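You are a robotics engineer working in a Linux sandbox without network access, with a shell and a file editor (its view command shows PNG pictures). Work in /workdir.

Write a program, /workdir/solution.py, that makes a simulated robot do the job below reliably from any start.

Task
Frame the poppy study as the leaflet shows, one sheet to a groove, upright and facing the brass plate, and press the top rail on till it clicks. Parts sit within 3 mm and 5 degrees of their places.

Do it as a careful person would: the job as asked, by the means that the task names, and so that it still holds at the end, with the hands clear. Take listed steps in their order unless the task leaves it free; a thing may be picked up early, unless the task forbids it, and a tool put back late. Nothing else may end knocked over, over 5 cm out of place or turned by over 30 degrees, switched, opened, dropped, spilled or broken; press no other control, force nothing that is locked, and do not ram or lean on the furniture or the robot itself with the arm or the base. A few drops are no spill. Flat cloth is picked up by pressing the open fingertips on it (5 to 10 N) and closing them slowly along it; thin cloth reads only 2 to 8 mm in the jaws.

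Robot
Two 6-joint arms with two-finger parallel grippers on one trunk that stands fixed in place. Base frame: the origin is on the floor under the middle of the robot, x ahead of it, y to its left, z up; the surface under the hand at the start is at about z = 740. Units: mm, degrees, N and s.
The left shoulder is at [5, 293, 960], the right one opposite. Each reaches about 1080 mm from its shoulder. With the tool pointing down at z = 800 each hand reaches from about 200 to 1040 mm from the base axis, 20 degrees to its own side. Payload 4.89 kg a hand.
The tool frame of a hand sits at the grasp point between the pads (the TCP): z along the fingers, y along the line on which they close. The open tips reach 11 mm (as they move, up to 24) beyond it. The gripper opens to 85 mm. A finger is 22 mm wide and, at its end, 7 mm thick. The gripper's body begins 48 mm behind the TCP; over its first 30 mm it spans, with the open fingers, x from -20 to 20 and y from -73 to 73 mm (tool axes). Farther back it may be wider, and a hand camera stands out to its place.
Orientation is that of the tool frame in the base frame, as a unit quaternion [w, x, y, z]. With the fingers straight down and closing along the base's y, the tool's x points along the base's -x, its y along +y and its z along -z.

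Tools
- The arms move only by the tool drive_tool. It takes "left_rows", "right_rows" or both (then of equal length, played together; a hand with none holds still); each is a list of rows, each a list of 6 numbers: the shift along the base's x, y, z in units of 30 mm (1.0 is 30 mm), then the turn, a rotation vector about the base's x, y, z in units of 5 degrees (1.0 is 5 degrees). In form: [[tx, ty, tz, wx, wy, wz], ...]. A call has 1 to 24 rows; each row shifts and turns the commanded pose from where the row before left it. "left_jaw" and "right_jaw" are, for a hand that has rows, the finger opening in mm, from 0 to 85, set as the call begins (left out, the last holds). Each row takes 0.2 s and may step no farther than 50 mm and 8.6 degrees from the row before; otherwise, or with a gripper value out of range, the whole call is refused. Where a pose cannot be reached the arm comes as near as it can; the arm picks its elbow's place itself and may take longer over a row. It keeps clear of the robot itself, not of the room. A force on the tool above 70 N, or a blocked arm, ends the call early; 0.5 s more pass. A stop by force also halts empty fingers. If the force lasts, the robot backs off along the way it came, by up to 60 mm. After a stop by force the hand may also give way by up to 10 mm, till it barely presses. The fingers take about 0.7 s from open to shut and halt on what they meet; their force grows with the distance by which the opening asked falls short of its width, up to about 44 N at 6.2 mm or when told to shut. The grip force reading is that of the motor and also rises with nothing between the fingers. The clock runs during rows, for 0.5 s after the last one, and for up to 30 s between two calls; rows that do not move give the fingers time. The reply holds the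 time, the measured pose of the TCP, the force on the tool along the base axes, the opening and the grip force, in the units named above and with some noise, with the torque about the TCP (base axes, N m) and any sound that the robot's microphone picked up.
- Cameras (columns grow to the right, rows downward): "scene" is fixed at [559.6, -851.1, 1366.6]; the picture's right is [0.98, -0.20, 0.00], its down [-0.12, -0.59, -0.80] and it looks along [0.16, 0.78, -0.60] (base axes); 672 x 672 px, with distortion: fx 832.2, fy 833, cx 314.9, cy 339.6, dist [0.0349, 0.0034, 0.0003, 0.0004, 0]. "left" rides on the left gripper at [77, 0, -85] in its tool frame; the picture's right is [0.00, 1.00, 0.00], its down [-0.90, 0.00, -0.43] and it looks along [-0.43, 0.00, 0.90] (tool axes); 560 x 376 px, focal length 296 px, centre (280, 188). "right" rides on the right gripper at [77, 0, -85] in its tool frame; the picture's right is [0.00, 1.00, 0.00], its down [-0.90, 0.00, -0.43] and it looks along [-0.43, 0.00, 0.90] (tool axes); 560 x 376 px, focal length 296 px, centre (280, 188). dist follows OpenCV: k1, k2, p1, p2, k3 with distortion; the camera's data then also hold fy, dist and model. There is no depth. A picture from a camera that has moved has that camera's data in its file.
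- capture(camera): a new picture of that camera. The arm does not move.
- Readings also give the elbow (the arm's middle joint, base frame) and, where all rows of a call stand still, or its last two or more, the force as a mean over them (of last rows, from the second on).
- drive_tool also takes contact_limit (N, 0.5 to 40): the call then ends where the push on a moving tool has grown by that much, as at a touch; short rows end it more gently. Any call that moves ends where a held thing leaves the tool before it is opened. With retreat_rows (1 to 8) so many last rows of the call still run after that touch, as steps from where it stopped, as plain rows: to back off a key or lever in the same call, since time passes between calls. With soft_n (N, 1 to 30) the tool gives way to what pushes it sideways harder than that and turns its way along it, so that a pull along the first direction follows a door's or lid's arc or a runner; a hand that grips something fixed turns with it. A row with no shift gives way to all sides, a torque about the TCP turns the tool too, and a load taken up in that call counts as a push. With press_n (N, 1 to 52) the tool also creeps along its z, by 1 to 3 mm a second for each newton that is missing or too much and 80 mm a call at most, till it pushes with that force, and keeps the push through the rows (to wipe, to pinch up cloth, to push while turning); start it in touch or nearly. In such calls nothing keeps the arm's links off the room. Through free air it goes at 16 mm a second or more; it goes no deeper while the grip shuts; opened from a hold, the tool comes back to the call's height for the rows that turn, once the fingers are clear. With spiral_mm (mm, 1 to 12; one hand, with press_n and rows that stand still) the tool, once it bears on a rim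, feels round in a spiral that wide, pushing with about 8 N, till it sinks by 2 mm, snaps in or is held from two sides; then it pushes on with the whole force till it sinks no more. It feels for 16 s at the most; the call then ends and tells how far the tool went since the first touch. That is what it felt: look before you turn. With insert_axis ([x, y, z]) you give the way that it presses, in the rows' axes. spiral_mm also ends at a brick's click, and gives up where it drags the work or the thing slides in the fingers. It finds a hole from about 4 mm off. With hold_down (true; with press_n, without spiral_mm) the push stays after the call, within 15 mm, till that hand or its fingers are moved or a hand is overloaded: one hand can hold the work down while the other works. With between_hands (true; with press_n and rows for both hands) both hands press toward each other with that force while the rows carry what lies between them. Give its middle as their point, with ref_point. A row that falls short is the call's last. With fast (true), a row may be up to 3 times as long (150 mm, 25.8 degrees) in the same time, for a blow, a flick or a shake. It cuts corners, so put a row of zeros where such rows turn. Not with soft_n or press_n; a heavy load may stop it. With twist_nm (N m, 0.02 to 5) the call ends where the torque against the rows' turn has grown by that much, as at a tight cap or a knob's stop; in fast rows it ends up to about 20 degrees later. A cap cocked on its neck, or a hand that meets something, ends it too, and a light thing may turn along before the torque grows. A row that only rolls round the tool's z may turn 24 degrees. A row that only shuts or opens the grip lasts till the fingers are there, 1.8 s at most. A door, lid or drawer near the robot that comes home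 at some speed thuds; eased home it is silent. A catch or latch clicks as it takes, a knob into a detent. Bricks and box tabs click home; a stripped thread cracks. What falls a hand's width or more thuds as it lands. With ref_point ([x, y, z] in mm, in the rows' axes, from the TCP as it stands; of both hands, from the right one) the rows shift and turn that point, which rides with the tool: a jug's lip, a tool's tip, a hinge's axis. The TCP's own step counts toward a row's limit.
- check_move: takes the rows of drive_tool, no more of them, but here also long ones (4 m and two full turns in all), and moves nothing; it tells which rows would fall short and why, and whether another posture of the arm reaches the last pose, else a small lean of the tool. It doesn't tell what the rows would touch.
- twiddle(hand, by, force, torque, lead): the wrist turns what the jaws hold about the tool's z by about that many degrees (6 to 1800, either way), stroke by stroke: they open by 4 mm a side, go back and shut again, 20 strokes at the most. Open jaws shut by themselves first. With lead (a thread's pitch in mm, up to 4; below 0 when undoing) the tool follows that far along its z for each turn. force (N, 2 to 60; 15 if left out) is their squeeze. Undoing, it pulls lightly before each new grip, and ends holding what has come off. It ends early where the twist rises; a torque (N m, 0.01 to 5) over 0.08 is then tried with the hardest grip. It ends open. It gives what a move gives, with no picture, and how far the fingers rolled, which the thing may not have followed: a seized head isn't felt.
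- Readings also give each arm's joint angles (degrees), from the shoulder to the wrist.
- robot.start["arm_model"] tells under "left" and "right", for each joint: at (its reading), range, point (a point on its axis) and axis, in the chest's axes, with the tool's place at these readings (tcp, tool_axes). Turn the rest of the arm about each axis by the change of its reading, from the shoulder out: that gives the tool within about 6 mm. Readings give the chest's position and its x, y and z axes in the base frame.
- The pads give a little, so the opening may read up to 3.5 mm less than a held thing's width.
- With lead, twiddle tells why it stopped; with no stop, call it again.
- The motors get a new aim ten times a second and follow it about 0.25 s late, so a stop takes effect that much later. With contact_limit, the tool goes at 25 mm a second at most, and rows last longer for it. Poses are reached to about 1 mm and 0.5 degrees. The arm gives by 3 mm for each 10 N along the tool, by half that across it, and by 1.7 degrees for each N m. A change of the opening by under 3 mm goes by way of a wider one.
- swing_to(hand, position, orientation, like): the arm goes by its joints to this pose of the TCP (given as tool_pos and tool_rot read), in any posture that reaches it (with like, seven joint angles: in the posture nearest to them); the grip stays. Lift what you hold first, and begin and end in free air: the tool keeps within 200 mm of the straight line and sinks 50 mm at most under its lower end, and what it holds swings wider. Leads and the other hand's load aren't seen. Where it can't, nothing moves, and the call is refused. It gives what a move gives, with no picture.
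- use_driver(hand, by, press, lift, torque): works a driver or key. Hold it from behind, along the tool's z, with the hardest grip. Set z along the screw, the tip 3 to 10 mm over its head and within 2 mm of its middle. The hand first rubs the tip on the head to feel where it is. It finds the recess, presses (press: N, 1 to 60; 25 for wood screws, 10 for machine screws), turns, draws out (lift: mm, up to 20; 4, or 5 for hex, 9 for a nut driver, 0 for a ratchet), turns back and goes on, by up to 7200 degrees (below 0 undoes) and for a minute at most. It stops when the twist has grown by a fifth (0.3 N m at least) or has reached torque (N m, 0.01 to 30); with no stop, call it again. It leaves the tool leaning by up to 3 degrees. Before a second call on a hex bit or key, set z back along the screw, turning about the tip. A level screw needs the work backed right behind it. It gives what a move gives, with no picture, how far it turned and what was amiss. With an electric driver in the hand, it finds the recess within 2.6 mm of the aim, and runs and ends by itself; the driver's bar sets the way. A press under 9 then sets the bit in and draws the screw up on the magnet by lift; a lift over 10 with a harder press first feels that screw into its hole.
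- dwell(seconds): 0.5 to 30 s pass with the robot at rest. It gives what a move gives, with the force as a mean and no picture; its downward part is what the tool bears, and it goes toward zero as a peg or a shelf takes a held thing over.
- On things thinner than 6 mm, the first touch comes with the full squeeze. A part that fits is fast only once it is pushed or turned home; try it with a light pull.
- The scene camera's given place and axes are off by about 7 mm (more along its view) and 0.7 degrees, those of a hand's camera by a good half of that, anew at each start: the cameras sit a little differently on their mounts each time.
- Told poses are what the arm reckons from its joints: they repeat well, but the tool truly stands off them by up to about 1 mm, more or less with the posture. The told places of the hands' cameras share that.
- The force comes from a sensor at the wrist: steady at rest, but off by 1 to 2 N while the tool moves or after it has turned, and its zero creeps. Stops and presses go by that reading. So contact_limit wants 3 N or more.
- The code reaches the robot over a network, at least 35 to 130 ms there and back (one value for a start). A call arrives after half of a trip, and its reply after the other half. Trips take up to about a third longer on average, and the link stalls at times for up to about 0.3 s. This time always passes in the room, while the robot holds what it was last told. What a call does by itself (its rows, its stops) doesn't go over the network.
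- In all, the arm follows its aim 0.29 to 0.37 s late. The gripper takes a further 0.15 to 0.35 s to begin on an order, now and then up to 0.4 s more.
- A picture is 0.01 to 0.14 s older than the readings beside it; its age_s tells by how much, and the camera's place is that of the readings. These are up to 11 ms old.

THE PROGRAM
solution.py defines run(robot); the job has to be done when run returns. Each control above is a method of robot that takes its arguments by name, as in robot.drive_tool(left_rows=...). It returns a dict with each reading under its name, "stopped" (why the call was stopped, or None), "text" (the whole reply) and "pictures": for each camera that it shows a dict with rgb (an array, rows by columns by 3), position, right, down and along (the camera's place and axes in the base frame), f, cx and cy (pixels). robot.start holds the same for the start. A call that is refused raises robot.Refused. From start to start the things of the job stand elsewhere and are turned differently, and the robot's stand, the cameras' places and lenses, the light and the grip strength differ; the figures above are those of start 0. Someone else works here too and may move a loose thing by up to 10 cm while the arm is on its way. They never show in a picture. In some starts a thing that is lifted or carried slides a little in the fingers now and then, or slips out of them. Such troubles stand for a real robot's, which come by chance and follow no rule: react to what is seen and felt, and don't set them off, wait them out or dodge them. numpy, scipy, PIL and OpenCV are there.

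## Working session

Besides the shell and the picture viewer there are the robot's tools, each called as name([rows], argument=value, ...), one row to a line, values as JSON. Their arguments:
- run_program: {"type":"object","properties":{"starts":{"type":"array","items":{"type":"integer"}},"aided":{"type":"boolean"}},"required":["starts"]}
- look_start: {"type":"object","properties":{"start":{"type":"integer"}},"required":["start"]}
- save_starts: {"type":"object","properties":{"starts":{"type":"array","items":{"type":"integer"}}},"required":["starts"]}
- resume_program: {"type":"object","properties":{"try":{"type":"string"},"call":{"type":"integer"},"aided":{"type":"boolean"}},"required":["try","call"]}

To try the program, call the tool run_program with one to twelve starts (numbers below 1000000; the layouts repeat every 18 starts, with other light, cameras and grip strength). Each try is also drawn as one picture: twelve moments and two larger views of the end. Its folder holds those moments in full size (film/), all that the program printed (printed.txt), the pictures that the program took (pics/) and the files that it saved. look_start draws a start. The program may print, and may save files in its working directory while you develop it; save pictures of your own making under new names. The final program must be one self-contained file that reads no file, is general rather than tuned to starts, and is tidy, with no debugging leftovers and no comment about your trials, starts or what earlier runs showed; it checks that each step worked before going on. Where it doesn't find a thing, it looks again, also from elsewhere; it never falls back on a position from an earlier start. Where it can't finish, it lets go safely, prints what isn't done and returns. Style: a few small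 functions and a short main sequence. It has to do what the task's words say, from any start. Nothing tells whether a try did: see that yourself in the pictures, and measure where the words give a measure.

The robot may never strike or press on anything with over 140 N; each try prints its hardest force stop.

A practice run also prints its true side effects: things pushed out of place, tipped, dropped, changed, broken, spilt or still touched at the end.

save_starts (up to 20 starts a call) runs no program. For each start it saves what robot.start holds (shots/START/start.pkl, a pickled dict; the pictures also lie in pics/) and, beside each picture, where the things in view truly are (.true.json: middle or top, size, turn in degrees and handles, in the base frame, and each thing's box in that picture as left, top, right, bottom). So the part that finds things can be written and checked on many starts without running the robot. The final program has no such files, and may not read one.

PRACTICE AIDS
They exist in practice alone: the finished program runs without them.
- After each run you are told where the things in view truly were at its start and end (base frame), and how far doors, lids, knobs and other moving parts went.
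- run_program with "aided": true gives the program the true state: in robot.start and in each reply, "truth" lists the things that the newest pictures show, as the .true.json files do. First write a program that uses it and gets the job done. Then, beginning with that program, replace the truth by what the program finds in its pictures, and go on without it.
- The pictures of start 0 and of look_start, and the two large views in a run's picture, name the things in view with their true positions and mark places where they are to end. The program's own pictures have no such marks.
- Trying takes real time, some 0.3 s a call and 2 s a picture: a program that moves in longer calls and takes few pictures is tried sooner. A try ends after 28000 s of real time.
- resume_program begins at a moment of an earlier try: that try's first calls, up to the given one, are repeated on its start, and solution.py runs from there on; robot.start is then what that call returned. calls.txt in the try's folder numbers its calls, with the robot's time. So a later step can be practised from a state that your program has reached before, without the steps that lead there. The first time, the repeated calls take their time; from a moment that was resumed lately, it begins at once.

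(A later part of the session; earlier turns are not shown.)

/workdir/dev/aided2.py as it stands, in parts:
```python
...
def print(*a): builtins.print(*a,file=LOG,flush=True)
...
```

View /workdir/runs/060_start117/film.png

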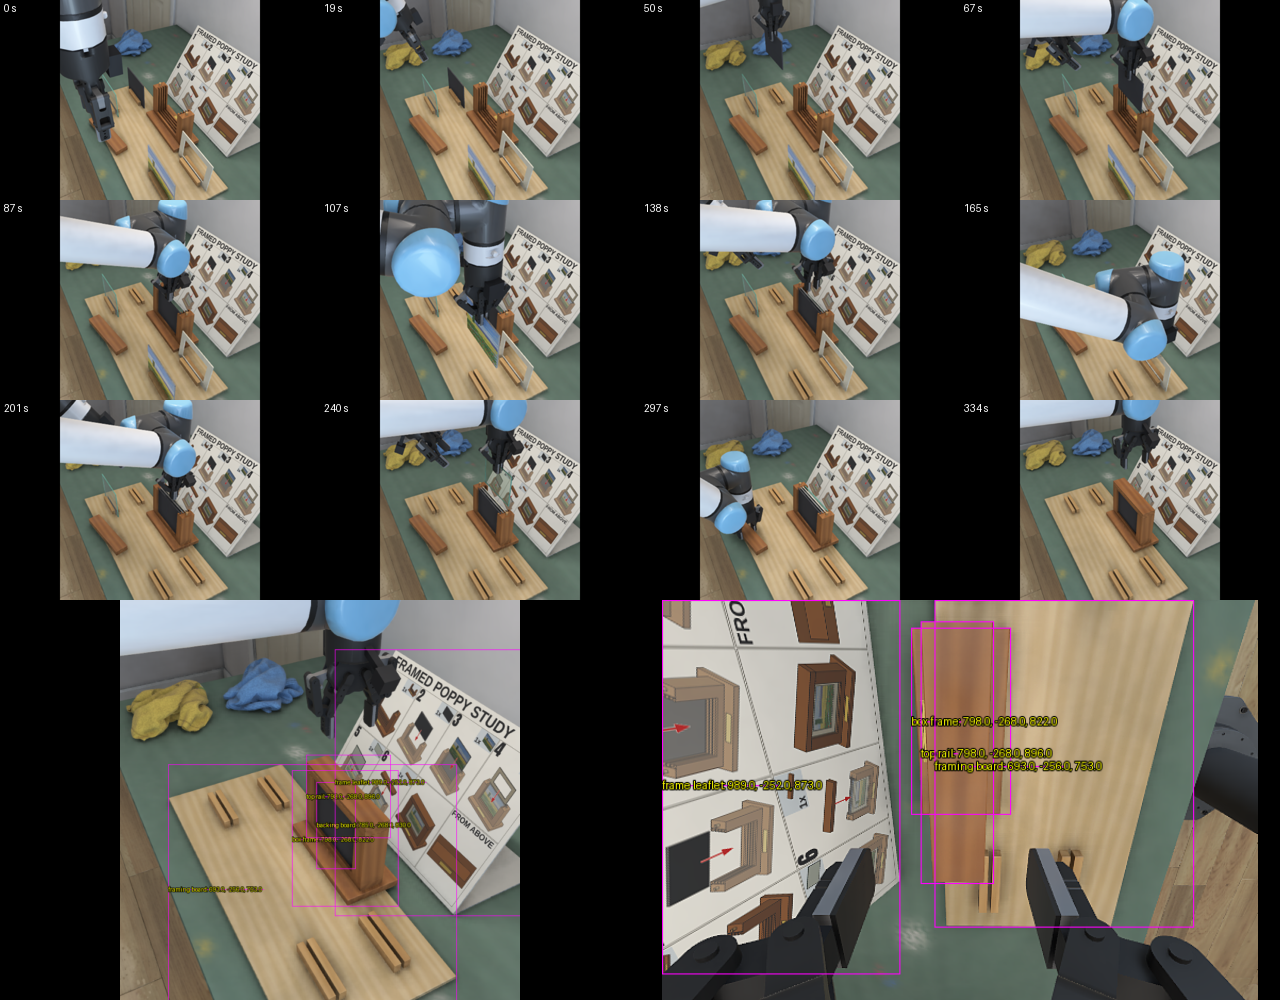

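```bash
cd /workdir && sed -n '806,836p;887,912p;1092,1262p' solution.py; for s in 108 113 114; do echo; echo $s; ls runs/060_start$s/pics | grep png | sed 's/.png//' | tr '\n' ' '; done
cat > /tmp/m.py <<'E'
import cv2,numpy as np,sys
out=sys.argv[1]; n=int(sys.argv[2]); ims=[]
for a in sys.argv[3:]:
    s,p=a.split(':')
    im=cv2.imread(f'/workdir/runs/060_start{s}/pics/{p}.png')
    im=cv2.resize(im,(560,376)); cv2.putText(im,a,(5,22),0,.7,(0,0,255),2); ims.append(im)
while len(ims)%n: ims.append(ims[0]*0)
cv2.imwrite(out,np.vstack([np.hstack(ims[i:i+n]) for i in range(0,len(ims),n)]))
E
python3 /tmp/m.py v/b.png 3 117:077_left 117:078_right 117:115_left 117:148_left 117:161_right 117:164_right 117:166_right 117:192_left 117:202_left
```

```text
def line_up(bench, part, seat, gate):
    """Bring the held part right over its seat, with its foot at the gate's height over the frame's."""
    hand, frame = bench.hand, bench.frame

    def place(height):
        return frame.pose @ at_height(seat, height)

    for _ in range(3):
        hand.travel(place(OVER_PEGS) @ inverse(hand.hold))
        if not measure(bench, part):
            find_frame(bench)
            continue
        hand.move(place(gate + 15) @ inverse(hand.hold), step=10)
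        if hand.reach(place(gate) @ inverse(hand.hold)) and measure(bench, part):
            for _ in range(5):
                if misfit(part.pose, place(gate)) > 0.8:
                    hand.move(place(gate) @ inverse(hand.hold))
            return
    raise Failure(f"the {part.name} cannot be lined up with the frame")


# ---------------------------------------------------------------- taking and sliding a loose part

def take(bench, part, tool, opening):
    """Come at the part along the fingers, check that it is still there, and grip it."""
    hand = bench.hand
    hand.travel(tool @ pose((0, 0, -45)), jaw=opening)
    still_there = best_fit([bench.look(hand)], bench.scene(), part, [part.pose], NEARLY) > FAIR
    if not (still_there and hand.reach(tool) and hand.grasp(part)):
        raise Missed

def pick_from_stand(bench, sheet, seat):
    """Take the sheet from its stand; tell whether it was there."""
    hand, board, last_seen = bench.hand, bench.board, sheet.pose
    stand = board.pose @ sheet.stand
    bench.watcher.park()
    grip = sheet_grip(stand, bench.frame.pose @ seat)
    front = (yaw_of(stand) + 180) % 180 - 90
    views = [bench.look(hand, aimed(carry(stand, SHEET_MIDDLE), 290, front, 35), jaw=38),
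             bench.look(hand, raised(stand @ grip, 85))]
    fit(views, bench.scene(), {board: NEARLY}, 4)
    stand = board.pose @ sheet.stand
    score = best_fit(views, bench.scene(), sheet, stand_guesses(stand), IN_STAND)
    if score > GOOD:
        sheet.pose = stand @ pose(((inverse(stand) @ sheet.pose)[0, 3], 0, 0))
        hand.move(raised(sheet.pose @ grip, GRIP_DEPTH + 8), step=20)
        if not hand.reach(sheet.pose @ grip):
            raise Missed
        if hand.grasp(sheet):
            return True
        hand.release()
    sheet.pose = last_seen
    find_board(bench)
    if score > SURE or misfit(board.pose @ sheet.stand, stand) > 6:
        raise Missed
    return False

def lower_sheet(bench, sheet, seat, first):
    """Slide the held sheet down its groove as far as the fingers can go; tell whether it went."""
    hand, frame = bench.hand, bench.frame
    for nudge in NUDGES:
        line_up(bench, sheet, seat @ pose((0, nudge, 0)), POST_TOP + 4)
        if hand.reach(raised(hand.pose, -16), step=3, force=4):
            break
    else:
        raise Failure(f"the {sheet.name} does not enter its groove")
    seated = frame.pose @ seat @ inverse(hand.hold)
    tips_clear = frame.pose[2, 3] + POST_TOP + tip_reach(0) + 1
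    hand.reach(at_height(hand.pose, seated[2, 3] if first else tips_clear), force=8)
    if height_in(frame, sheet) > GROOVE_FLOOR + GRIP_DEPTH + 8:
        return False
    return support([bench.look(hand)], frame, bench.scene()) > FAIR


def feel_seated(bench, sheet, seat):
    """Tap the sheet's top edge with shut fingers to check that it is right down."""
    hand = bench.hand
    level = (bench.frame.pose @ seat)[2, 3] + SHEET_HEIGHT + tip_reach(0)
    hand.move(at_height(hand.pose, level + GRIP_DEPTH + 15))
    hand.drive([STILL] * 3, jaw=0)
    for force in (4, 10):
        hand.reach(at_height(hand.pose, level - 4), force=force)
        if hand.pose[2, 3] < level + 2.5:
            return
    raise Failure(f"the {sheet.name} sticks out of its groove")


def frame_sheet(bench, sheet, groove):
    hand, frame, seat = bench.hand, bench.frame, pose((0, groove, GROOVE_FLOOR))
    for _ in range(TRIES):
        try:
            if not hand.part:
                if not pick_from_stand(bench, sheet, seat):
                    pick_fallen(bench, sheet, seat)
                hand.move(at_height(hand.pose, CARRY_Z), step=20)
            if lower_sheet(bench, sheet, seat, first=groove == GROOVES[0]):
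                break
            find_frame(bench)
        except Missed:
            hand.release()
    else:
        raise Failure(f"the {sheet.name} does not go into its groove")
    hand.release()
    sheet.pose = None
    if not sheet.clear:
        frame.boxes = np.vstack([frame.boxes, sheet.boxes + seat[:3, 3]])
    feel_seated(bench, sheet, seat)


# ---------------------------------------------------------------- top rail

def plan_rail_grip(bench, place, span=60):
    """The deepest, most central grip across the rail that has room, and the opening for it."""
    options = product((62, 54), range(-span, span + 1, 5), np.arange(1.5, 10), (0, 180))
    for opening, along, height, heading in sorted(
            options, key=lambda o: abs(o[1]) / 8 + o[2] - o[0] / 8):
        tool = place @ downward((along, 0, height + tip_reach(44)), heading)
        solids = [*gripper_boxes(opening), *gripper_boxes(44)[:2], CAMERA_BOX]
        if abs(yaw_of(tool)) < 115 and is_clear(tool, solids, bench.scene(bench.rail)):
            return tool, opening
    return None


def make_room(bench):
    """Draw the rail the shortest free way to where the hand has room on both its sides."""
    rail, others = bench.rail, bench.scene(bench.rail)
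    body, hand_room = [box(97, 21, (5, RAIL_HEIGHT))], [box(20, 48, (5, 70)), box(40, 85, (70, 160))]
    for shift in sorted(grid(range(-80, 81, 10), range(-80, 81, 10), (0,)), key=np.linalg.norm):
        way = [pose(shift * share) @ rail.pose for share in np.linspace(0.2, 1, 5)]
        if (is_clear(way[-1], hand_room, others) and all(is_clear(p, body, others, 0) for p in way)
                and slide(bench, bench.hand, rail, shift, [(0, 0, RAIL_HEIGHT)], rail.pose[:3, 0])):
            return
    raise Failure("there is no room for the fingers beside the top rail")


def lift_rail(bench):
    """Lift the rail away from the table's edge, on as low a slant toward the frame as has room."""
    hand, rail = bench.hand, bench.rail
    solids = [*gripper_boxes(rail.width), CAMERA_BOX, *bounds(hand.hold, rail.boxes)]
    for share in (0.6, 0.45, 0.3, 0):
        shift = np.r_[(bench.frame.pose - rail.pose)[:2, 3] * share, 170]
        if all(is_clear(pose(shift * k) @ hand.pose, solids, bench.scene(rail), 8)
               for k in np.linspace(0.08, 1, 13)):
            break
    hand.move(pose(shift) @ hand.pose, step=20)


def pick_rail(bench):
    hand, rail = bench.hand, bench.rail
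    find_frame(bench)
    find_rail(bench)
    middle, heading = carry(rail.pose, (0, 0, RAIL_HEIGHT)), (yaw_of(rail.pose) + 90) % 180 - 90
    views = [bench.look(hand, aimed(middle, 270, heading / 2, 30), jaw=62),
             bench.look(hand, downward((*middle[:2], BOARD_Z + PEG_TOP + 35), heading))]
    fit(views, bench.scene(), {bench.board: NEARLY}, 4)
    guesses = [rail.pose @ about((0, 0, RAIL_HEIGHT), (roll, 0, 0)) for roll in (0, -6, 6)]
    if best_fit(views, bench.scene(), rail, guesses, LYING) < GOOD:
        raise Missed
    if not (plan := plan_rail_grip(bench, rail.pose)):
        make_room(bench)
        raise Missed
    take(bench, rail, *plan)
    lift_rail(bench)


def rail_seat(bench):
    """The rail's place on the posts, whichever way round is nearer for the wrist."""
    seat = pose((0, 0, POST_TOP))
    return min(seat, seat @ HALF_TURN,
               key=lambda s: abs(yaw_of(bench.frame.pose @ s @ inverse(bench.hand.hold))))


def press_rail(bench):
    """Set the held rail on the pegs and press; tell whether it has clicked or holds a light pull."""
    def on_pegs():
        return height_in(bench.frame, bench.rail) < POST_TOP + 2.5

    hand = bench.hand
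    line_up(bench, bench.rail, rail_seat(bench), PEG_TOP + 4)
    hand.heard, unloaded = "", hand.force
    hand.reach(raised(hand.pose, -17), step=3, force=6)
    if not on_pegs():
        hand.drive([STILL] * 3, press_n=10, spiral_mm=4)
    for force in (10, 18, 28):
        if on_pegs() and "snap" not in hand.heard:
            hand.drive([STILL] * 6, press_n=force)
    if "snap" not in hand.heard:
        pressed = hand.pose
        hand.move(raised(pressed, 16), step=3)
        if (unloaded - hand.force)[2] < 3:
            return False
        hand.reach(pressed, step=3, force=12)
        hand.drive([STILL] * 6, press_n=18)
    return True


def fit_rail(bench):
    hand, rail, frame = bench.hand, bench.rail, bench.frame
    for _ in range(TRIES):
        try:
            if not hand.part:
                pick_rail(bench)
            if press_rail(bench):
                break
            find_frame(bench)
        except Missed:
            hand.release()
    else:
        raise Failure("the top rail does not click on")
    seat = rail_seat(bench)
    hand.release()
    hand.move(at_height(hand.pose, CARRY_Z))
    rail.pose = frame.pose @ seat
    views = [bench.look(bench.watcher), bench.look(hand)]
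    fit(views, bench.scene(), {frame: ON_BOARD, rail: LYING}, 6)
    if misfit(rail.pose, frame.pose @ seat) > 4:
        raise Failure("the top rail does not sit flush on the posts")


# ---------------------------------------------------------------- the job

def clear_hands(bench):
    for step in (bench.watcher.park, bench.hand.withdraw):
        try:
            step()
        except (Failure, Missed, bench.robot.Refused):
            print("A hand could not be withdrawn.")


108
000_left 000_right 000_scene 004_right 006_right 009_right 011_right 014_right 016_right 019_right 021_right 024_right 027_right 037_left 038_right 041_left 042_right 046_right 057_right 061_right 071_left 072_right 075_left 076_right 081_right 091_right 095_right 104_left 105_right 108_left 109_right 118_right 128_right 131_right 140_left 141_right 144_left 145_right 154_right 164_right 166_right 168_right 170_right 174_right 178_right 182_right 190_right 192_right 195_right 197_right 200_right 204_right 209_right 216_left 217_right 220_left 221_right 227_left 228_right 
113
000_left 000_right 000_scene 004_right 006_right 009_right 011_right 014_right 016_right 019_right 021_right 024_right 027_right 037_left 038_right 041_left 042_right 046_right 057_right 061_right 071_right 075_right 084_left 085_right 089_left 090_right 099_right 109_right 112_right 121_left 122_right 126_left 127_right 133_right 142_right 145_right 154_left 155_right 158_left 159_right 168_right 177_right 179_right 181_right 183_right 187_right 191_right 196_right 202_left 203_right 207_left 208_right 213_left 214_right 
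114
000_left 000_right 000_scene 004_right 006_right 009_right 011_right 014_right 016_right 019_right 021_right 024_right 027_right 038_right 041_right 051_left 052_right 055_left 056_right 064_right 074_right 078_right 088_right 091_right 100_left 101_right 105_left 106_right 110_right 119_right 123_right 131_left 132_right 136_left 137_right 141_right 151_right 154_right 162_left 163_right 166_left 167_right 176_right 185_right 188_right 190_right 192_right 195_right 200_right 204_right 211_left 212_right 215_left 216_right 226_left 227_right 
```

View /workdir/v/b.png

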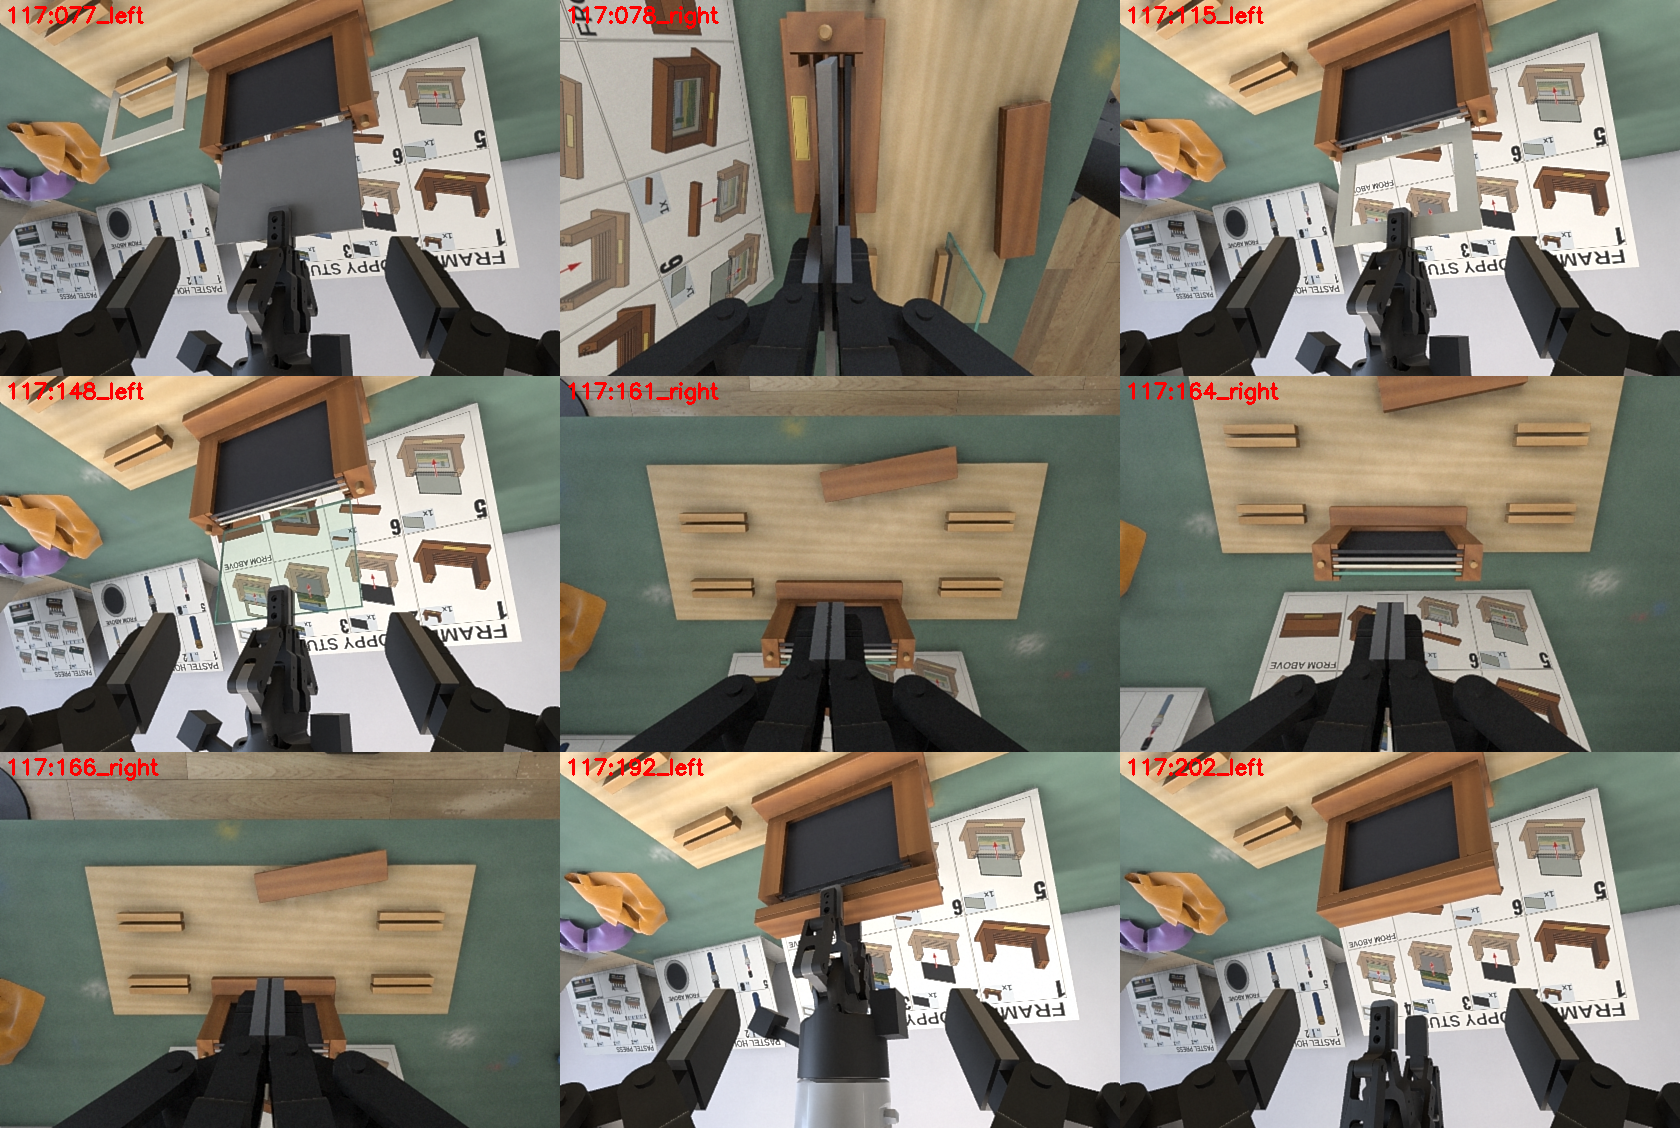

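```bash
cd /workdir && python3 /tmp/m.py v/b.png 4 108:178_right 108:182_right 108:190_right 108:197_right 113:057_right 113:061_right 113:071_right 113:075_right 114:024_right 114:027_right 114:038_right 114:041_right 114:074_right 114:078_right 114:088_right 114:091_right
cat > /tmp/top.py <<'E'
import cv2,glob,numpy as np,re
ims=[]
for d in sorted(glob.glob('/workdir/runs/060_*')):
    fs=sorted(f for f in glob.glob(d+'/pics/*.png') if not f.split('/')[-1].startswith('000'))
    # the last left picture that precedes a run of at least six right-only pictures shows the glass over the frame
    names=[f.split('/')[-1] for f in fs]
    k=[i for i,n in enumerate(names) if 'left' in n and all('right' in m for m in names[i+1:i+10]) and len(names[i+1:i+10])==9][-1]
    im=cv2.imread(fs[k+4]); cv2.putText(im,d[-3:]+' '+names[k+4],(5,22),0,.7,(0,0,255),2); ims.append(im)
cv2.imwrite('/workdir/v/c.png',np.vstack([np.hstack(ims[i:i+3]) for i in range(0,12,3)]))
E
python3 /tmp/top.py; ls runs/060_start111/pics | grep png | sed 's/.png//' | tr '\n' ' '
for d in runs/060_*; do echo -n "$d lefts: "; ls $d/pics | grep -c "_left.png"; done
for s in 107 109 110 116 118; do echo; echo $s; awk '{printf "%s", ($4=="capture")?"c":(($4=="drive_tool")?"D":"["$4"]")}' runs/060_start$s/calls.txt; done
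```

```text
000_left 000_right 000_scene 004_right 006_right 009_right 011_right 014_right 016_right 019_right 021_right 024_right 027_right 037_left 038_right 041_left 042_right 048_left 049_right 053_left 054_right 058_right 068_right 072_right 081_left 082_right 086_left 087_right 093_right 103_right 107_right 116_left 117_right 120_left 121_right 126_right 135_right 138_right 147_left 148_right 151_left 152_right 161_right 170_right 172_right 174_right 176_right 180_right 184_right 188_right 196_left 197_right 201_left 202_right 208_left 209_right runs/060_start107 lefts: 12
runs/060_start108 lefts: 12
runs/060_start109 lefts: 12
runs/060_start110 lefts: 12
runs/060_start111 lefts: 14
runs/060_start112 lefts: 12
runs/060_start113 lefts: 12
runs/060_start114 lefts: 12
runs/060_start115 lefts: 12
runs/060_start116 lefts: 12
runs/060_start117 lefts: 12
runs/060_start118 lefts: 12

107
DDcDcDcDcDcDcDcDcDcDDcDDDDDDccDDccDDDDDDDcDDDDDDDcDDcDDDDDDccDDccDDcDDDDDDDcDDcDDDDDDccDDccDDDDDDDcDDDDDDDcDDcDDDDDDccDDccDDDDcDDDDDDDcDcDcDcDDcDDDcDDDcDDDDDDccDDccDDDccDD
109
DDcDcDcDcDcDcDcDcDcDDcDDDDDDccDDccDDDDcDDDDDDDcDDcDDDDDDccDDccDDDDDDDcDDDDDDDcDDcDDDDDDccDDccDDDcDDDDDDDcDDcDDDDDDccDDccDDDDDcDDDDDDDcDcDcDcDDcDDDcDDDcDDDDDDccDDccDDDDDDDDccDD
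110
DDcDcDcDcDcDcDcDcDcDDcDDDDDDccDDccDDDcDDDDDDDcDDcDDDDDDccDDccDDDDDcDDDDDDDcDDcDDDDDDccDDccDDcDDDDDDDcDDcDDDDDDccDDccDDDDDDDcDDDDDDDcDcDcDcDDcDDDcDDDcDDDDDDDccDDccDDDccDD
116
DDcDcDcDcDcDcDcDcDcDDcDDDDDDccDDccDDcDDDDDDDcDDcDDDDDDccDDccDDDDDDDcDDDDDDDcDDcDDDDDDccDDccDDDcDDDDDDDcDDcDDDDDDccDDccDDDcDDDDDDDcDcDcDcDDcDDDcDDDcDDDDDccDDccDDDDDccDD
118
DDcDcDcDcDcDcDcDcDcDDcDDDDDDccDDccDDcDDDDDDDcDDcDDDDDDccDDccDDDDDDDcDDDDDDDcDDcDDDDDDccDDccDDDcDDDDDDDcDDcDDDDDDccDDccDDcDDDDDDDcDcDcDcDDcDDDcDDDcDDDDDccDDccDDDDccDD
```

View /workdir/v/b.png

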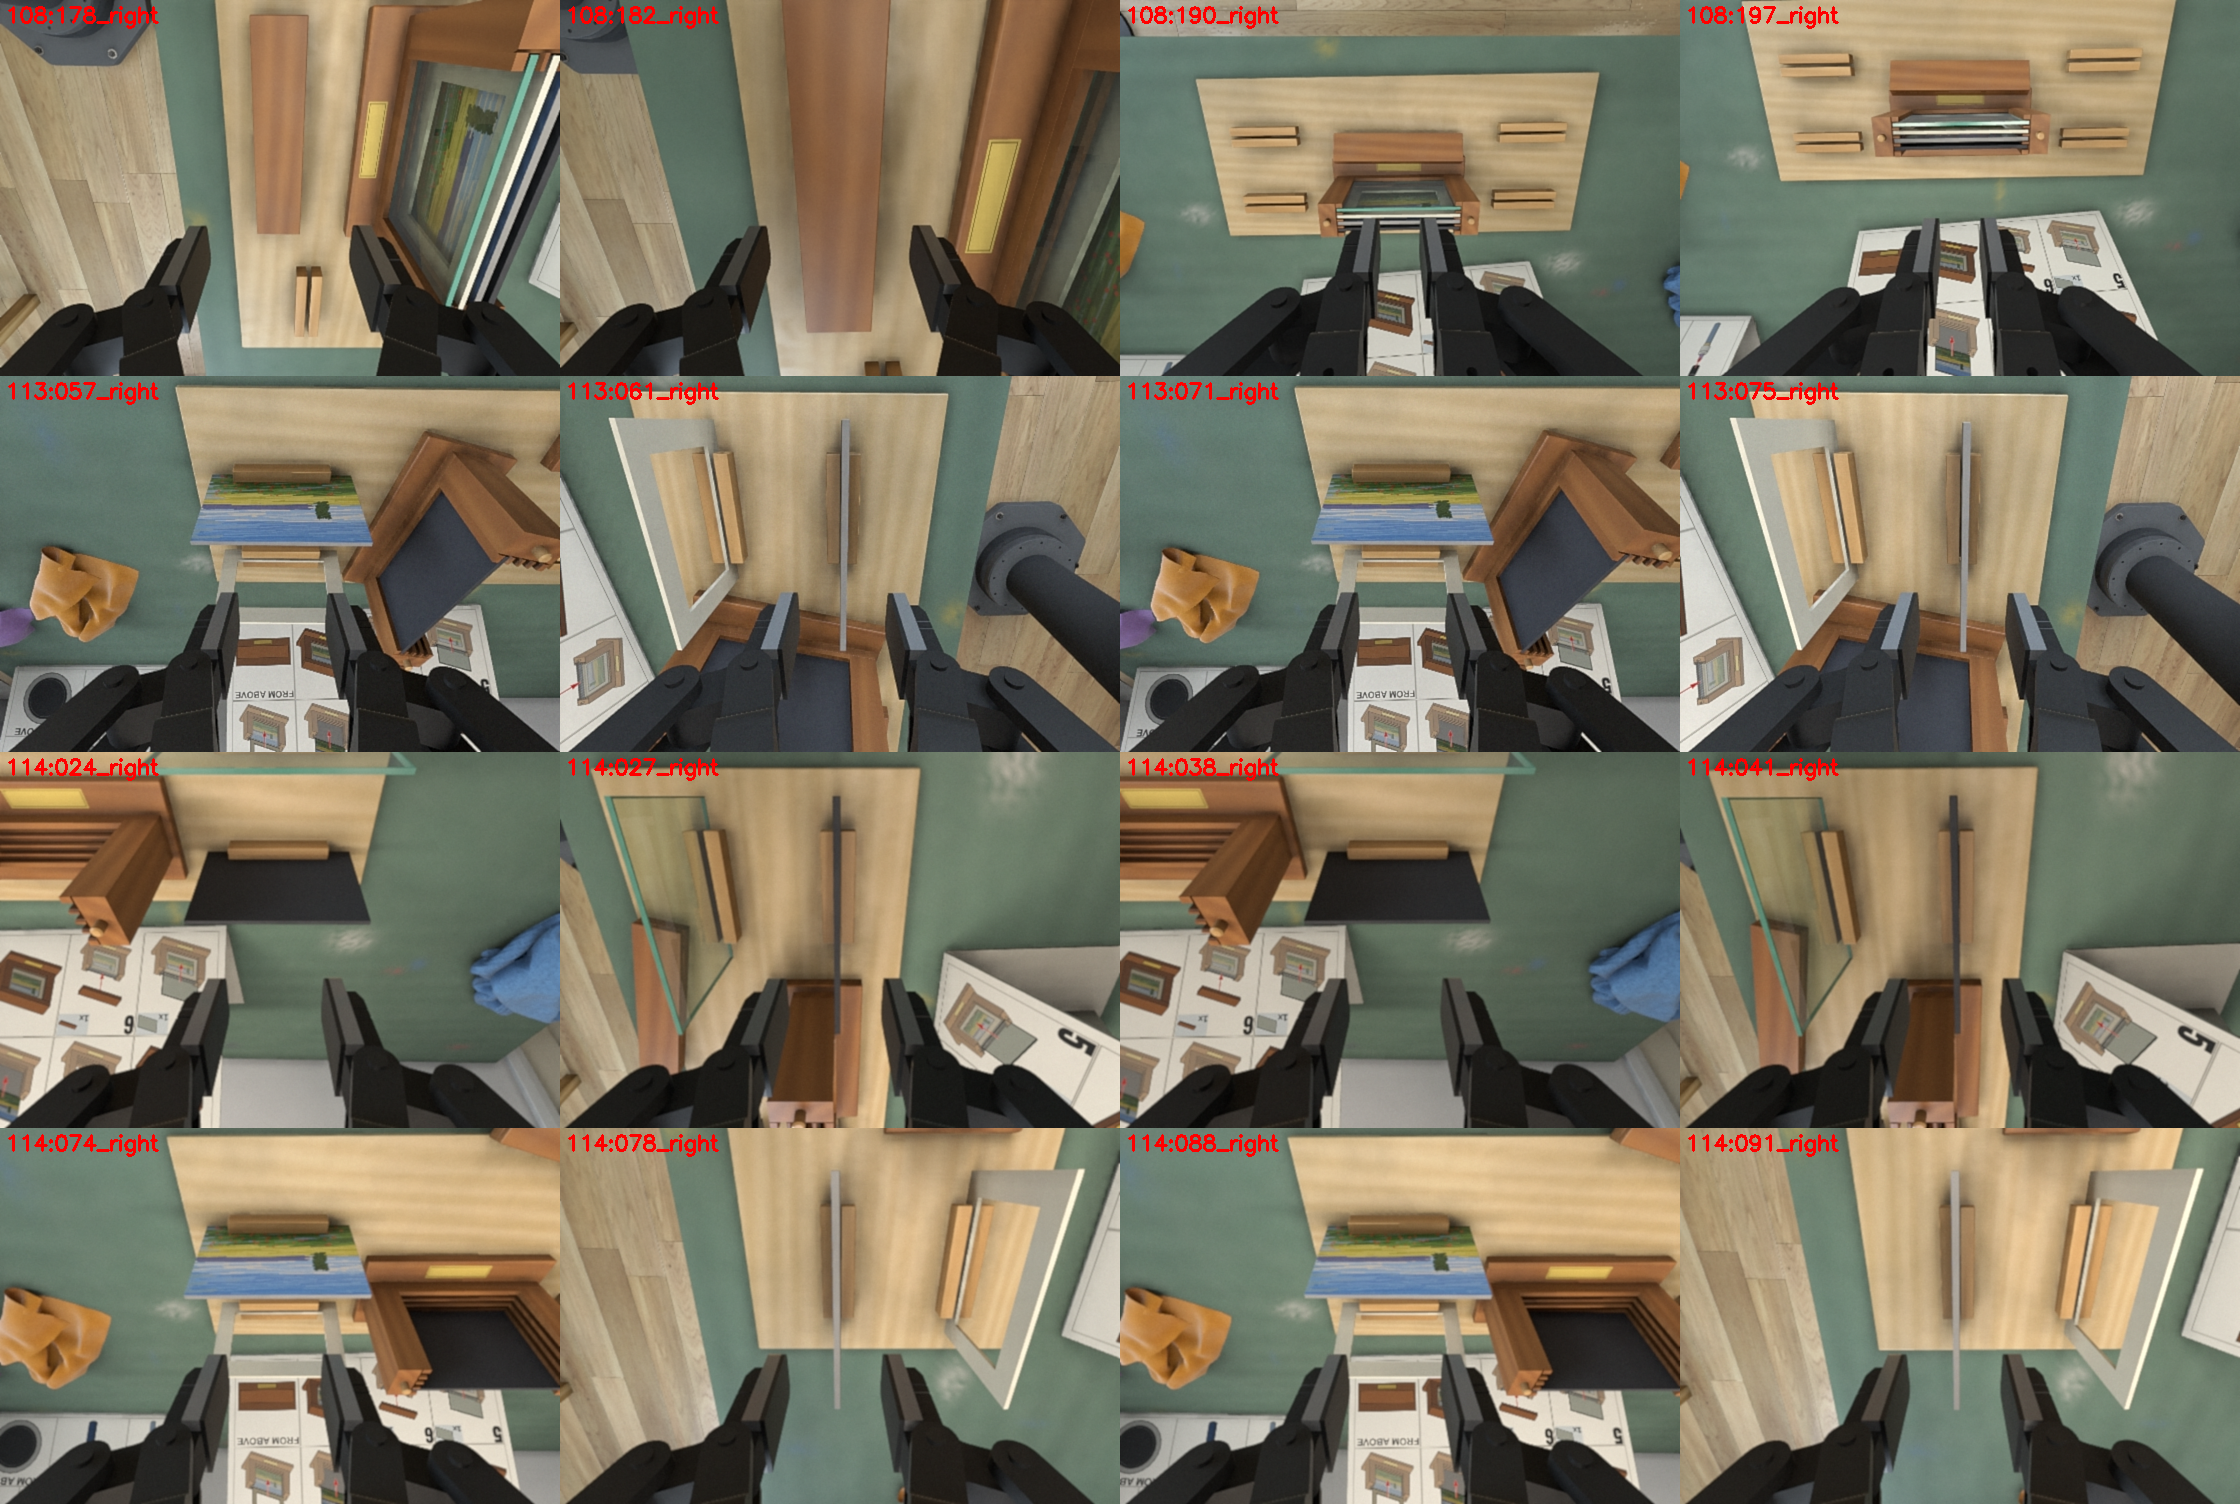

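View /workdir/v/c.png

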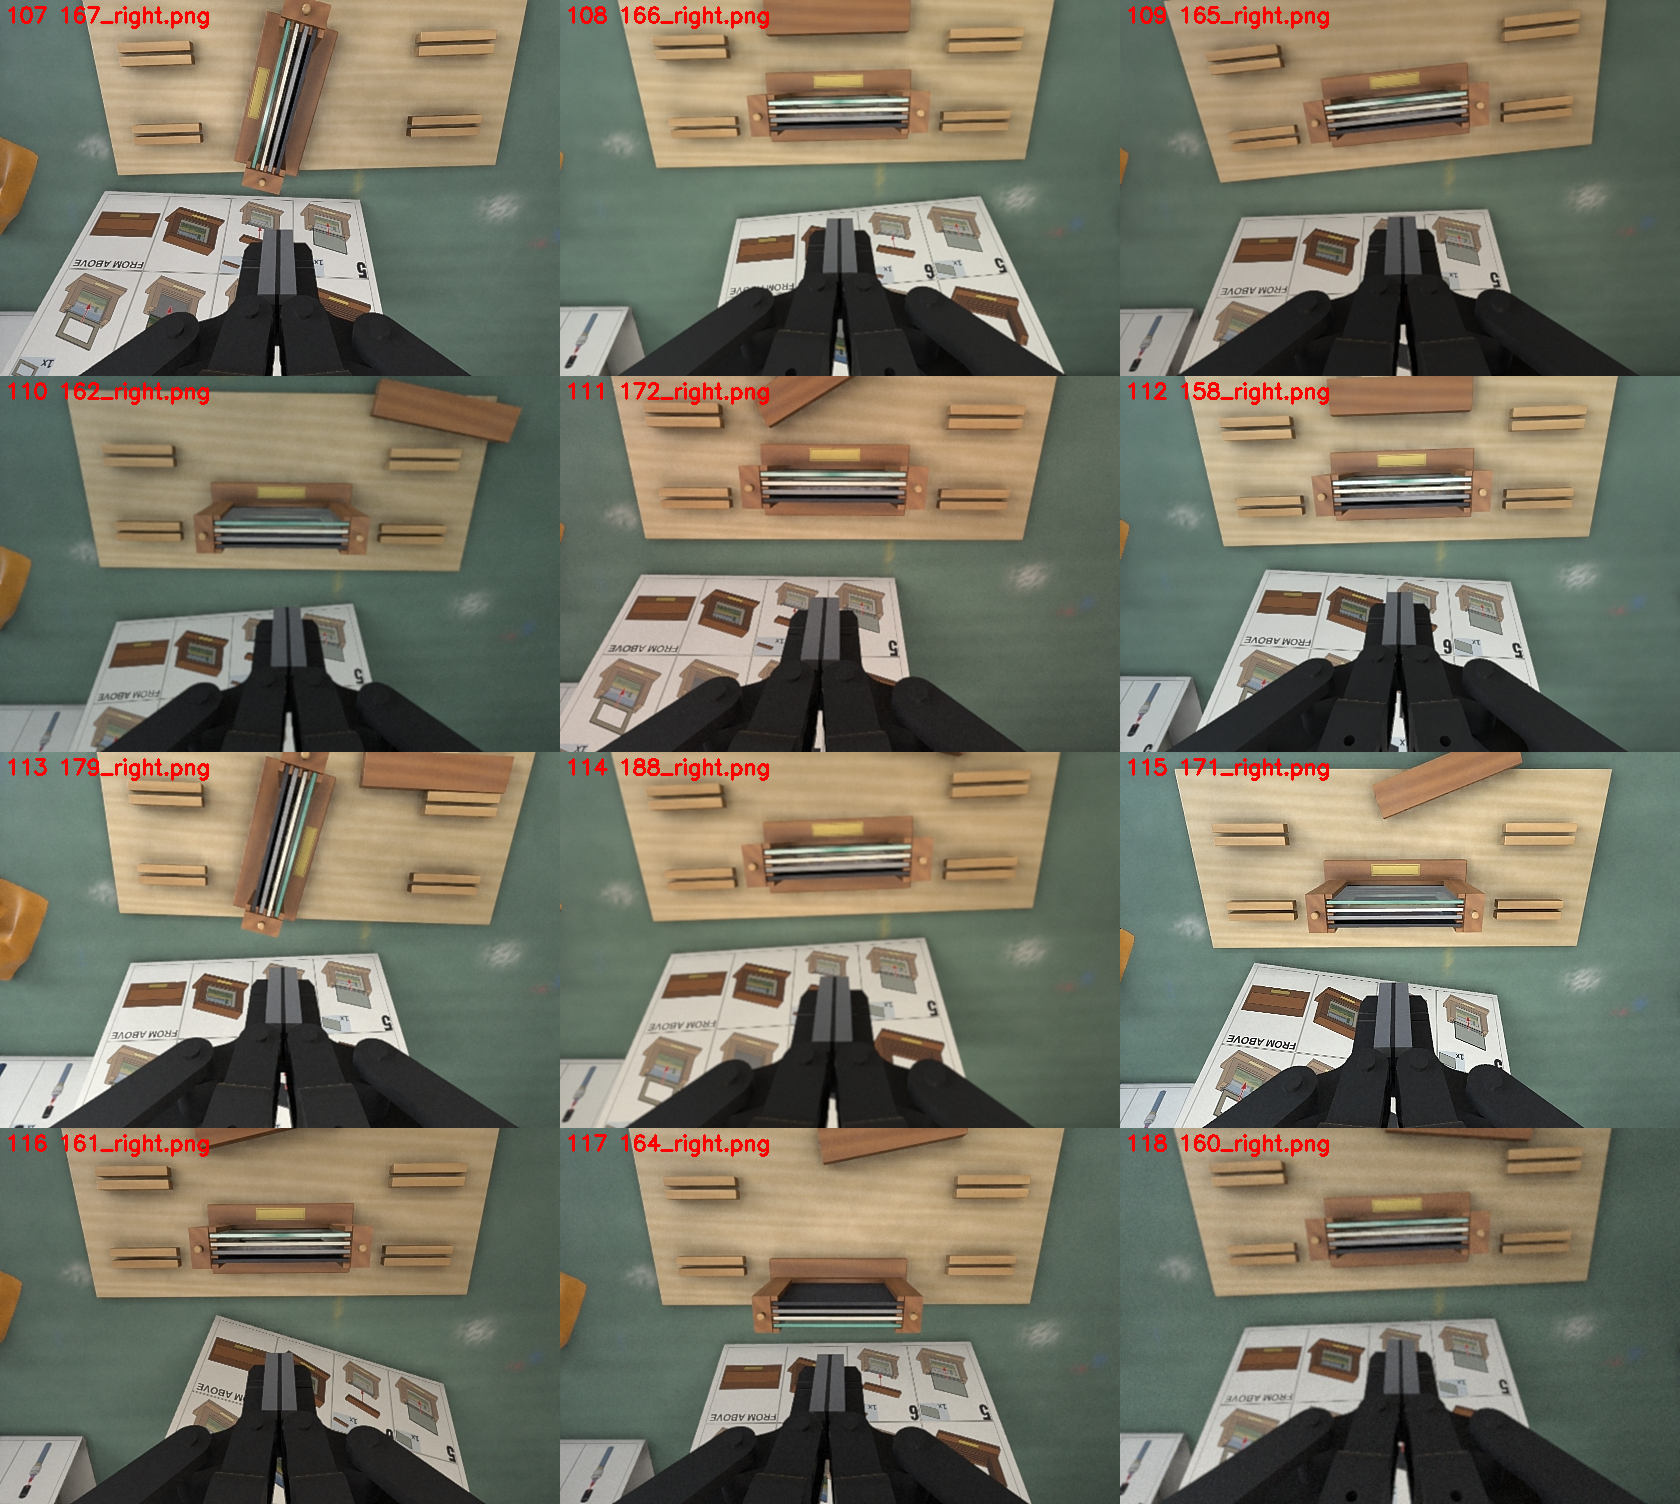

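```bash
cd /workdir && cp solution.py dev/solution_060.py
p(){ echo "-- $1"; sed -n "$2p" runs/060_start$1/calls.txt | tr '\n' ';'; echo; }
p 114 22,32; p 114 65,78; p 113 51,61; p 108 154,164; p 111 30,42
cat > solution.py <<'E'
def run(robot):
    print("stopped:", robot.start.get("stopped"), "| gap", robot.start["right_finger_gap"], "| pos", robot.start["right_tool_pos"])
    print(robot.start.get("text", "")[:300])
E
```

```text
-- 114
22 36.2 s capture;23 38.1 s drive_tool;24 40.4 s drive_tool;25 42.8 s drive_tool;26 44.9 s drive_tool;27 46.8 s drive_tool;28 47.8 s drive_tool;29 51.1 s drive_tool;30 51.1 s capture;31 54.4 s drive_tool;32 55.6 s drive_tool;
-- 114
65 113.9 s drive_tool;66 116.0 s drive_tool;67 117.9 s drive_tool;68 118.9 s drive_tool;69 122.2 s drive_tool;70 122.2 s capture;71 125.5 s drive_tool;72 126.8 s drive_tool;73 126.8 s capture;74 128.7 s drive_tool;75 131.0 s drive_tool;76 133.4 s drive_tool;77 136.3 s drive_tool;78 138.3 s drive_tool;
-- 113
51 97.2 s drive_tool;52 99.3 s drive_tool;53 101.2 s drive_tool;54 102.4 s drive_tool;55 105.7 s drive_tool;56 105.8 s capture;57 109.2 s drive_tool;58 110.5 s drive_tool;59 110.6 s capture;60 112.6 s drive_tool;61 114.9 s drive_tool;
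-- 108
154 279.7 s drive_tool;155 282.1 s drive_tool;156 283.4 s drive_tool;157 286.8 s drive_tool;158 286.9 s capture;159 288.7 s drive_tool;160 288.8 s capture;161 292.6 s drive_tool;162 292.7 s capture;163 294.5 s drive_tool;164 294.6 s capture;
-- 111
30 55.2 s capture;31 57.5 s drive_tool;32 58.8 s drive_tool;33 58.9 s capture;34 59.0 s capture;35 60.9 s drive_tool;36 62.4 s drive_tool;37 63.8 s drive_tool;38 64.9 s drive_tool;39 65.0 s capture;40 65.1 s capture;41 67.4 s drive_tool;42 69.0 s drive_tool;
```

resume_program(try="060_start114", call=27)

```text
start 114: the program ran to its end; ended at 47 s after 0 calls; force stops 0; side effects: none; picture: runs/061_start114/film.png
truly, at the start (base frame, mm): box frame middle [721.0, -234.0, 822.0], turned -88.0 degrees; glass pane middle [629.0, -32.0, 803.0], turned -88.0 degrees; window mount middle [756.0, -438.0, 803.0], turned -88.0 degrees; poppy study middle [642.0, -442.0, 803.0], turned -88.0 degrees; backing board middle [739.0, -29.0, 803.0], turned -88.0 degrees; top rail middle [552.0, -164.0, 757.0], turned -102.0 degrees; framing board middle [681.0, -236.0, 753.0], turned -88.0 degrees
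truly, at the end (base frame, mm): box frame middle [721.0, -234.0, 822.0], turned -88.0 degrees; glass pane middle [629.0, -32.0, 803.0], turned -88.0 degrees; window mount middle [756.0, -438.0, 803.0], turned -88.0 degrees; poppy study middle [642.0, -442.0, 803.0], turned -88.0 degrees; backing board middle [739.0, -29.0, 803.0], turned -88.0 degrees; top rail middle [552.0, -164.0, 757.0], turned -102.0 degrees; framing board middle [681.0, -236.0, 753.0], turned -88.0 degrees; frame leaflet middle [961.0, -299.0, 873.0], turned -86.0 degrees
stopped: None | gap 18.0 | pos [739.1, -27.8, 963.0]
time_s: 46.8
left_tool_pos: [400.0, 560.0, 1100.4]
left_tool_rot: [0.0, 0.0, 1.0, 0.0]
left_wrist_force: [-0.3, 0.2, 0.1]
left_mean force: [-0.01, 0.03, 0.03]
left_ft_torque: [-0.02, -0.06, -0.02]
left_finger_gap: 85.2
left_finger_force: 0.2
left_joint angles: [-43.7, -20.6, 0.0, 112.8, 92.3, 90.0,
```

resume_program(try="060_start114", call=67)

```text
start 114: the program ran to its end; ended at 119 s after 0 calls; force stops 0; side effects: none; picture: runs/062_start114/film.png
truly, at the start (base frame, mm): box frame middle [721.0, -234.0, 822.0], turned -88.0 degrees; glass pane middle [629.0, -32.0, 803.0], turned -88.0 degrees; window mount middle [756.0, -438.0, 803.0], turned -88.0 degrees; poppy study middle [642.0, -442.0, 803.0], turned -88.0 degrees; backing board middle [739.0, -29.0, 803.0], turned -88.0 degrees; top rail middle [552.0, -164.0, 757.0], turned -102.0 degrees; framing board middle [681.0, -236.0, 753.0], turned -88.0 degrees
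truly, at the end (base frame, mm): box frame middle [721.0, -234.0, 822.0], turned -88.0 degrees; glass pane middle [629.0, -32.0, 803.0], turned -88.0 degrees; window mount middle [756.0, -438.0, 803.0], turned -88.0 degrees; poppy study middle [641.0, -445.0, 803.0], turned -88.0 degrees; backing board middle [734.0, -233.0, 830.0], turned -88.0 degrees; top rail middle [552.0, -164.0, 757.0], turned -102.0 degrees; framing board middle [681.0, -236.0, 753.0], turned -88.0 degrees; frame leaflet middle [961.0, -299.0, 873.0], turned -86.0 degrees
stopped: None | gap 18.0 | pos [642.9, -441.3, 1036.2]
time_s: 118.8
left_tool_pos: [399.4, 560.2, 1098.0]
left_tool_rot: [0.001, 0.002, 1.0, -0.001]
left_wrist_force: [0.1, 0.1, 0.5]
left_mean force: [-0.06, -0.02, 0.53]
left_ft_torque: [-0.01, 0.02, -0.02]
left_finger_gap: 85.2
left_finger_force: 0.0
left_joint angles: [-43.9, -20.6, 0.0, 113.2, 92.5,
```

resume_program(try="060_start113", call=53)

```text
start 113: the program ran to its end; ended at 101 s after 0 calls; force stops 0; side effects: none; picture: runs/063_start113/film.png
truly, at the start (base frame, mm): box frame middle [704.0, -253.0, 822.0], turned 165.0 degrees; glass pane middle [647.0, -3.0, 803.0], turned -91.0 degrees; window mount middle [750.0, -415.0, 803.0], turned -91.0 degrees; poppy study middle [637.0, -413.0, 803.0], turned -91.0 degrees; backing board middle [757.0, -5.0, 803.0], turned -91.0 degrees; top rail middle [607.0, -45.0, 757.0], turned 88.0 degrees
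truly, at the end (base frame, mm): box frame middle [704.0, -253.0, 822.0], turned 165.0 degrees; glass pane middle [647.0, -3.0, 803.0], turned -91.0 degrees; window mount middle [751.0, -415.0, 803.0], turned -91.0 degrees; poppy study middle [637.0, -412.0, 803.0], turned -91.0 degrees; backing board middle [701.0, -266.0, 830.0], turned 165.0 degrees; top rail middle [607.0, -45.0, 757.0], turned 88.0 degrees; framing board middle [687.0, -209.0, 753.0], turned -91.0 degrees; frame leaflet middle [983.0, -293.0, 873.0], turned -87.0 degrees; orange duster middle [849.0, -739.0, 755.0], its own corners [[868.0, -713.0, 741.0], [879.0, -797.0, 741.0], [809.0, -690.0, 741.0], [793.0, -628.0, 741.0]], 35% lying open; yellow painting shirt middle [671.0, 435.0, 764.0], its own corners (two of the hem, then the upper outer ends) [[647.0, 462.0, 741.0], [634.0, 414.0, 742.0], [696.0, 344.0, 741.0], [576.0, 513.0, 743.0]], the middle of its top edge [674.0, 476.0, 741.0], 25% lying open
stopped: None | gap 18.0 | pos [638.5, -412.4, 959.5]
time_s: 101.2
left_tool_pos: [398.8, 559.5, 1099.5]
left_tool_rot: [0.0, 0.002, 1.0, 0.001]
left_wrist_force: [-0.3, -0.1, 0.7]
left_mean force: [-0.28, 0.12, 0.71]
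left_ft_torque: [0.02, -0.07, 0.0]
left_finger_gap: 85.2
left_finger_force: 0.0
left_joint angles: [-43.8, -20.7, 0.0, 113.1, 92.3, 90.
```

resume_program(try="060_start108", call=155)

```text
start 108: the program ran to its end; ended at 282 s after 0 calls; force stops 0; side effects: none; picture: runs/064_start108/film.png
truly, at the start (base frame, mm): box frame middle [722.0, -228.0, 822.0], turned -89.0 degrees; glass pane middle [634.0, -24.0, 803.0], turned -89.0 degrees; window mount middle [753.0, -433.0, 803.0], turned -89.0 degrees; poppy study middle [640.0, -434.0, 803.0], turned -89.0 degrees; backing board middle [744.0, -23.0, 803.0], turned -89.0 degrees; top rail middle [602.0, -230.0, 757.0], turned -89.0 degrees; framing board middle [682.0, -229.0, 753.0], turned -89.0 degrees
truly, at the end (base frame, mm): box frame middle [722.0, -228.0, 822.0], turned -89.0 degrees; glass pane middle [708.0, -229.0, 830.0], turned -89.0 degrees; window mount middle [717.0, -229.0, 830.0], turned -89.0 degrees; poppy study middle [726.0, -228.0, 830.0], turned -89.0 degrees; backing board middle [735.0, -229.0, 830.0], turned -89.0 degrees; top rail middle [657.0, -230.0, 767.0], turned -90.0 degrees; framing board middle [682.0, -229.0, 753.0], turned -89.0 degrees; frame leaflet middle [987.0, -190.0, 873.0], turned -85.0 degrees
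stopped: None | gap 17.9 | pos [671.5, -228.7, 938.9]
time_s: 282.1
left_tool_pos: [400.4, 560.3, 1100.4]
left_tool_rot: [0.001, 0.0, 1.0, 0.0]
left_wrist_force: [-0.1, 0.6, 0.1]
left_mean force: [-0.05, 0.26, -0.09]
left_ft_torque: [-0.08, -0.02, -0.02]
left_finger_gap: 85.1
left_finger_force: 0.1
left_joint angles: [-43.8, -20.6, 0.0, 112.9, 92.4, 89
```

resume_program(try="060_start111", call=35)

```text
start 111: the program ran to its end; ended at 61 s after 0 calls; force stops 0; side effects: bf backing is still touched; picture: runs/065_start111/film.png
truly, at the start (base frame, mm): box frame middle [722.0, -250.0, 822.0], turned -90.0 degrees; glass pane middle [637.0, -45.0, 803.0], turned -90.0 degrees; window mount middle [751.0, -455.0, 803.0], turned -90.0 degrees; poppy study middle [637.0, -455.0, 803.0], turned -90.0 degrees; backing board middle [747.0, -45.0, 803.0], turned -90.0 degrees; top rail middle [585.0, -265.0, 757.0], turned -61.0 degrees; framing board middle [682.0, -250.0, 753.0], turned -90.0 degrees
truly, at the end (base frame, mm): box frame middle [722.0, -250.0, 822.0], turned -90.0 degrees; glass pane middle [637.0, -45.0, 803.0], turned -90.0 degrees; window mount middle [751.0, -455.0, 803.0], turned -90.0 degrees; poppy study middle [637.0, -455.0, 803.0], turned -90.0 degrees; backing board middle [734.0, -249.0, 945.0], turned -89.0 degrees; top rail middle [585.0, -265.0, 757.0], turned -61.0 degrees; framing board middle [682.0, -250.0, 753.0], turned -90.0 degrees; frame leaflet middle [972.0, -361.0, 873.0], turned -91.0 degrees
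stopped: None | gap 4.0 | pos [734.1, -249.4, 996.5]
time_s: 60.9
left_tool_pos: [593.4, -183.6, 1051.7]
left_tool_rot: [0.335, 0.204, 0.917, -0.076]
left_wrist_force: [-0.2, 2.2, -0.1]
left_ft_torque: [-0.26, -0.05, -0.13]
left_finger_gap: 85.1
left_finger_force: 0.0
left_joint angles: [42.2, 30.1, 0.0, 83.0, 152.1, 100.9, 13.2]
left_elbow: [212.9, 2
```

```bash
cd /workdir && cp dev/solution_060.py solution.py && md5sum solution.py runs/060_start107/solution.py
```

```text
5ab74bad340a8b80f9de661e5342f3d6  solution.py
5ab74bad340a8b80f9de661e5342f3d6  runs/060_start107/solution.py
```

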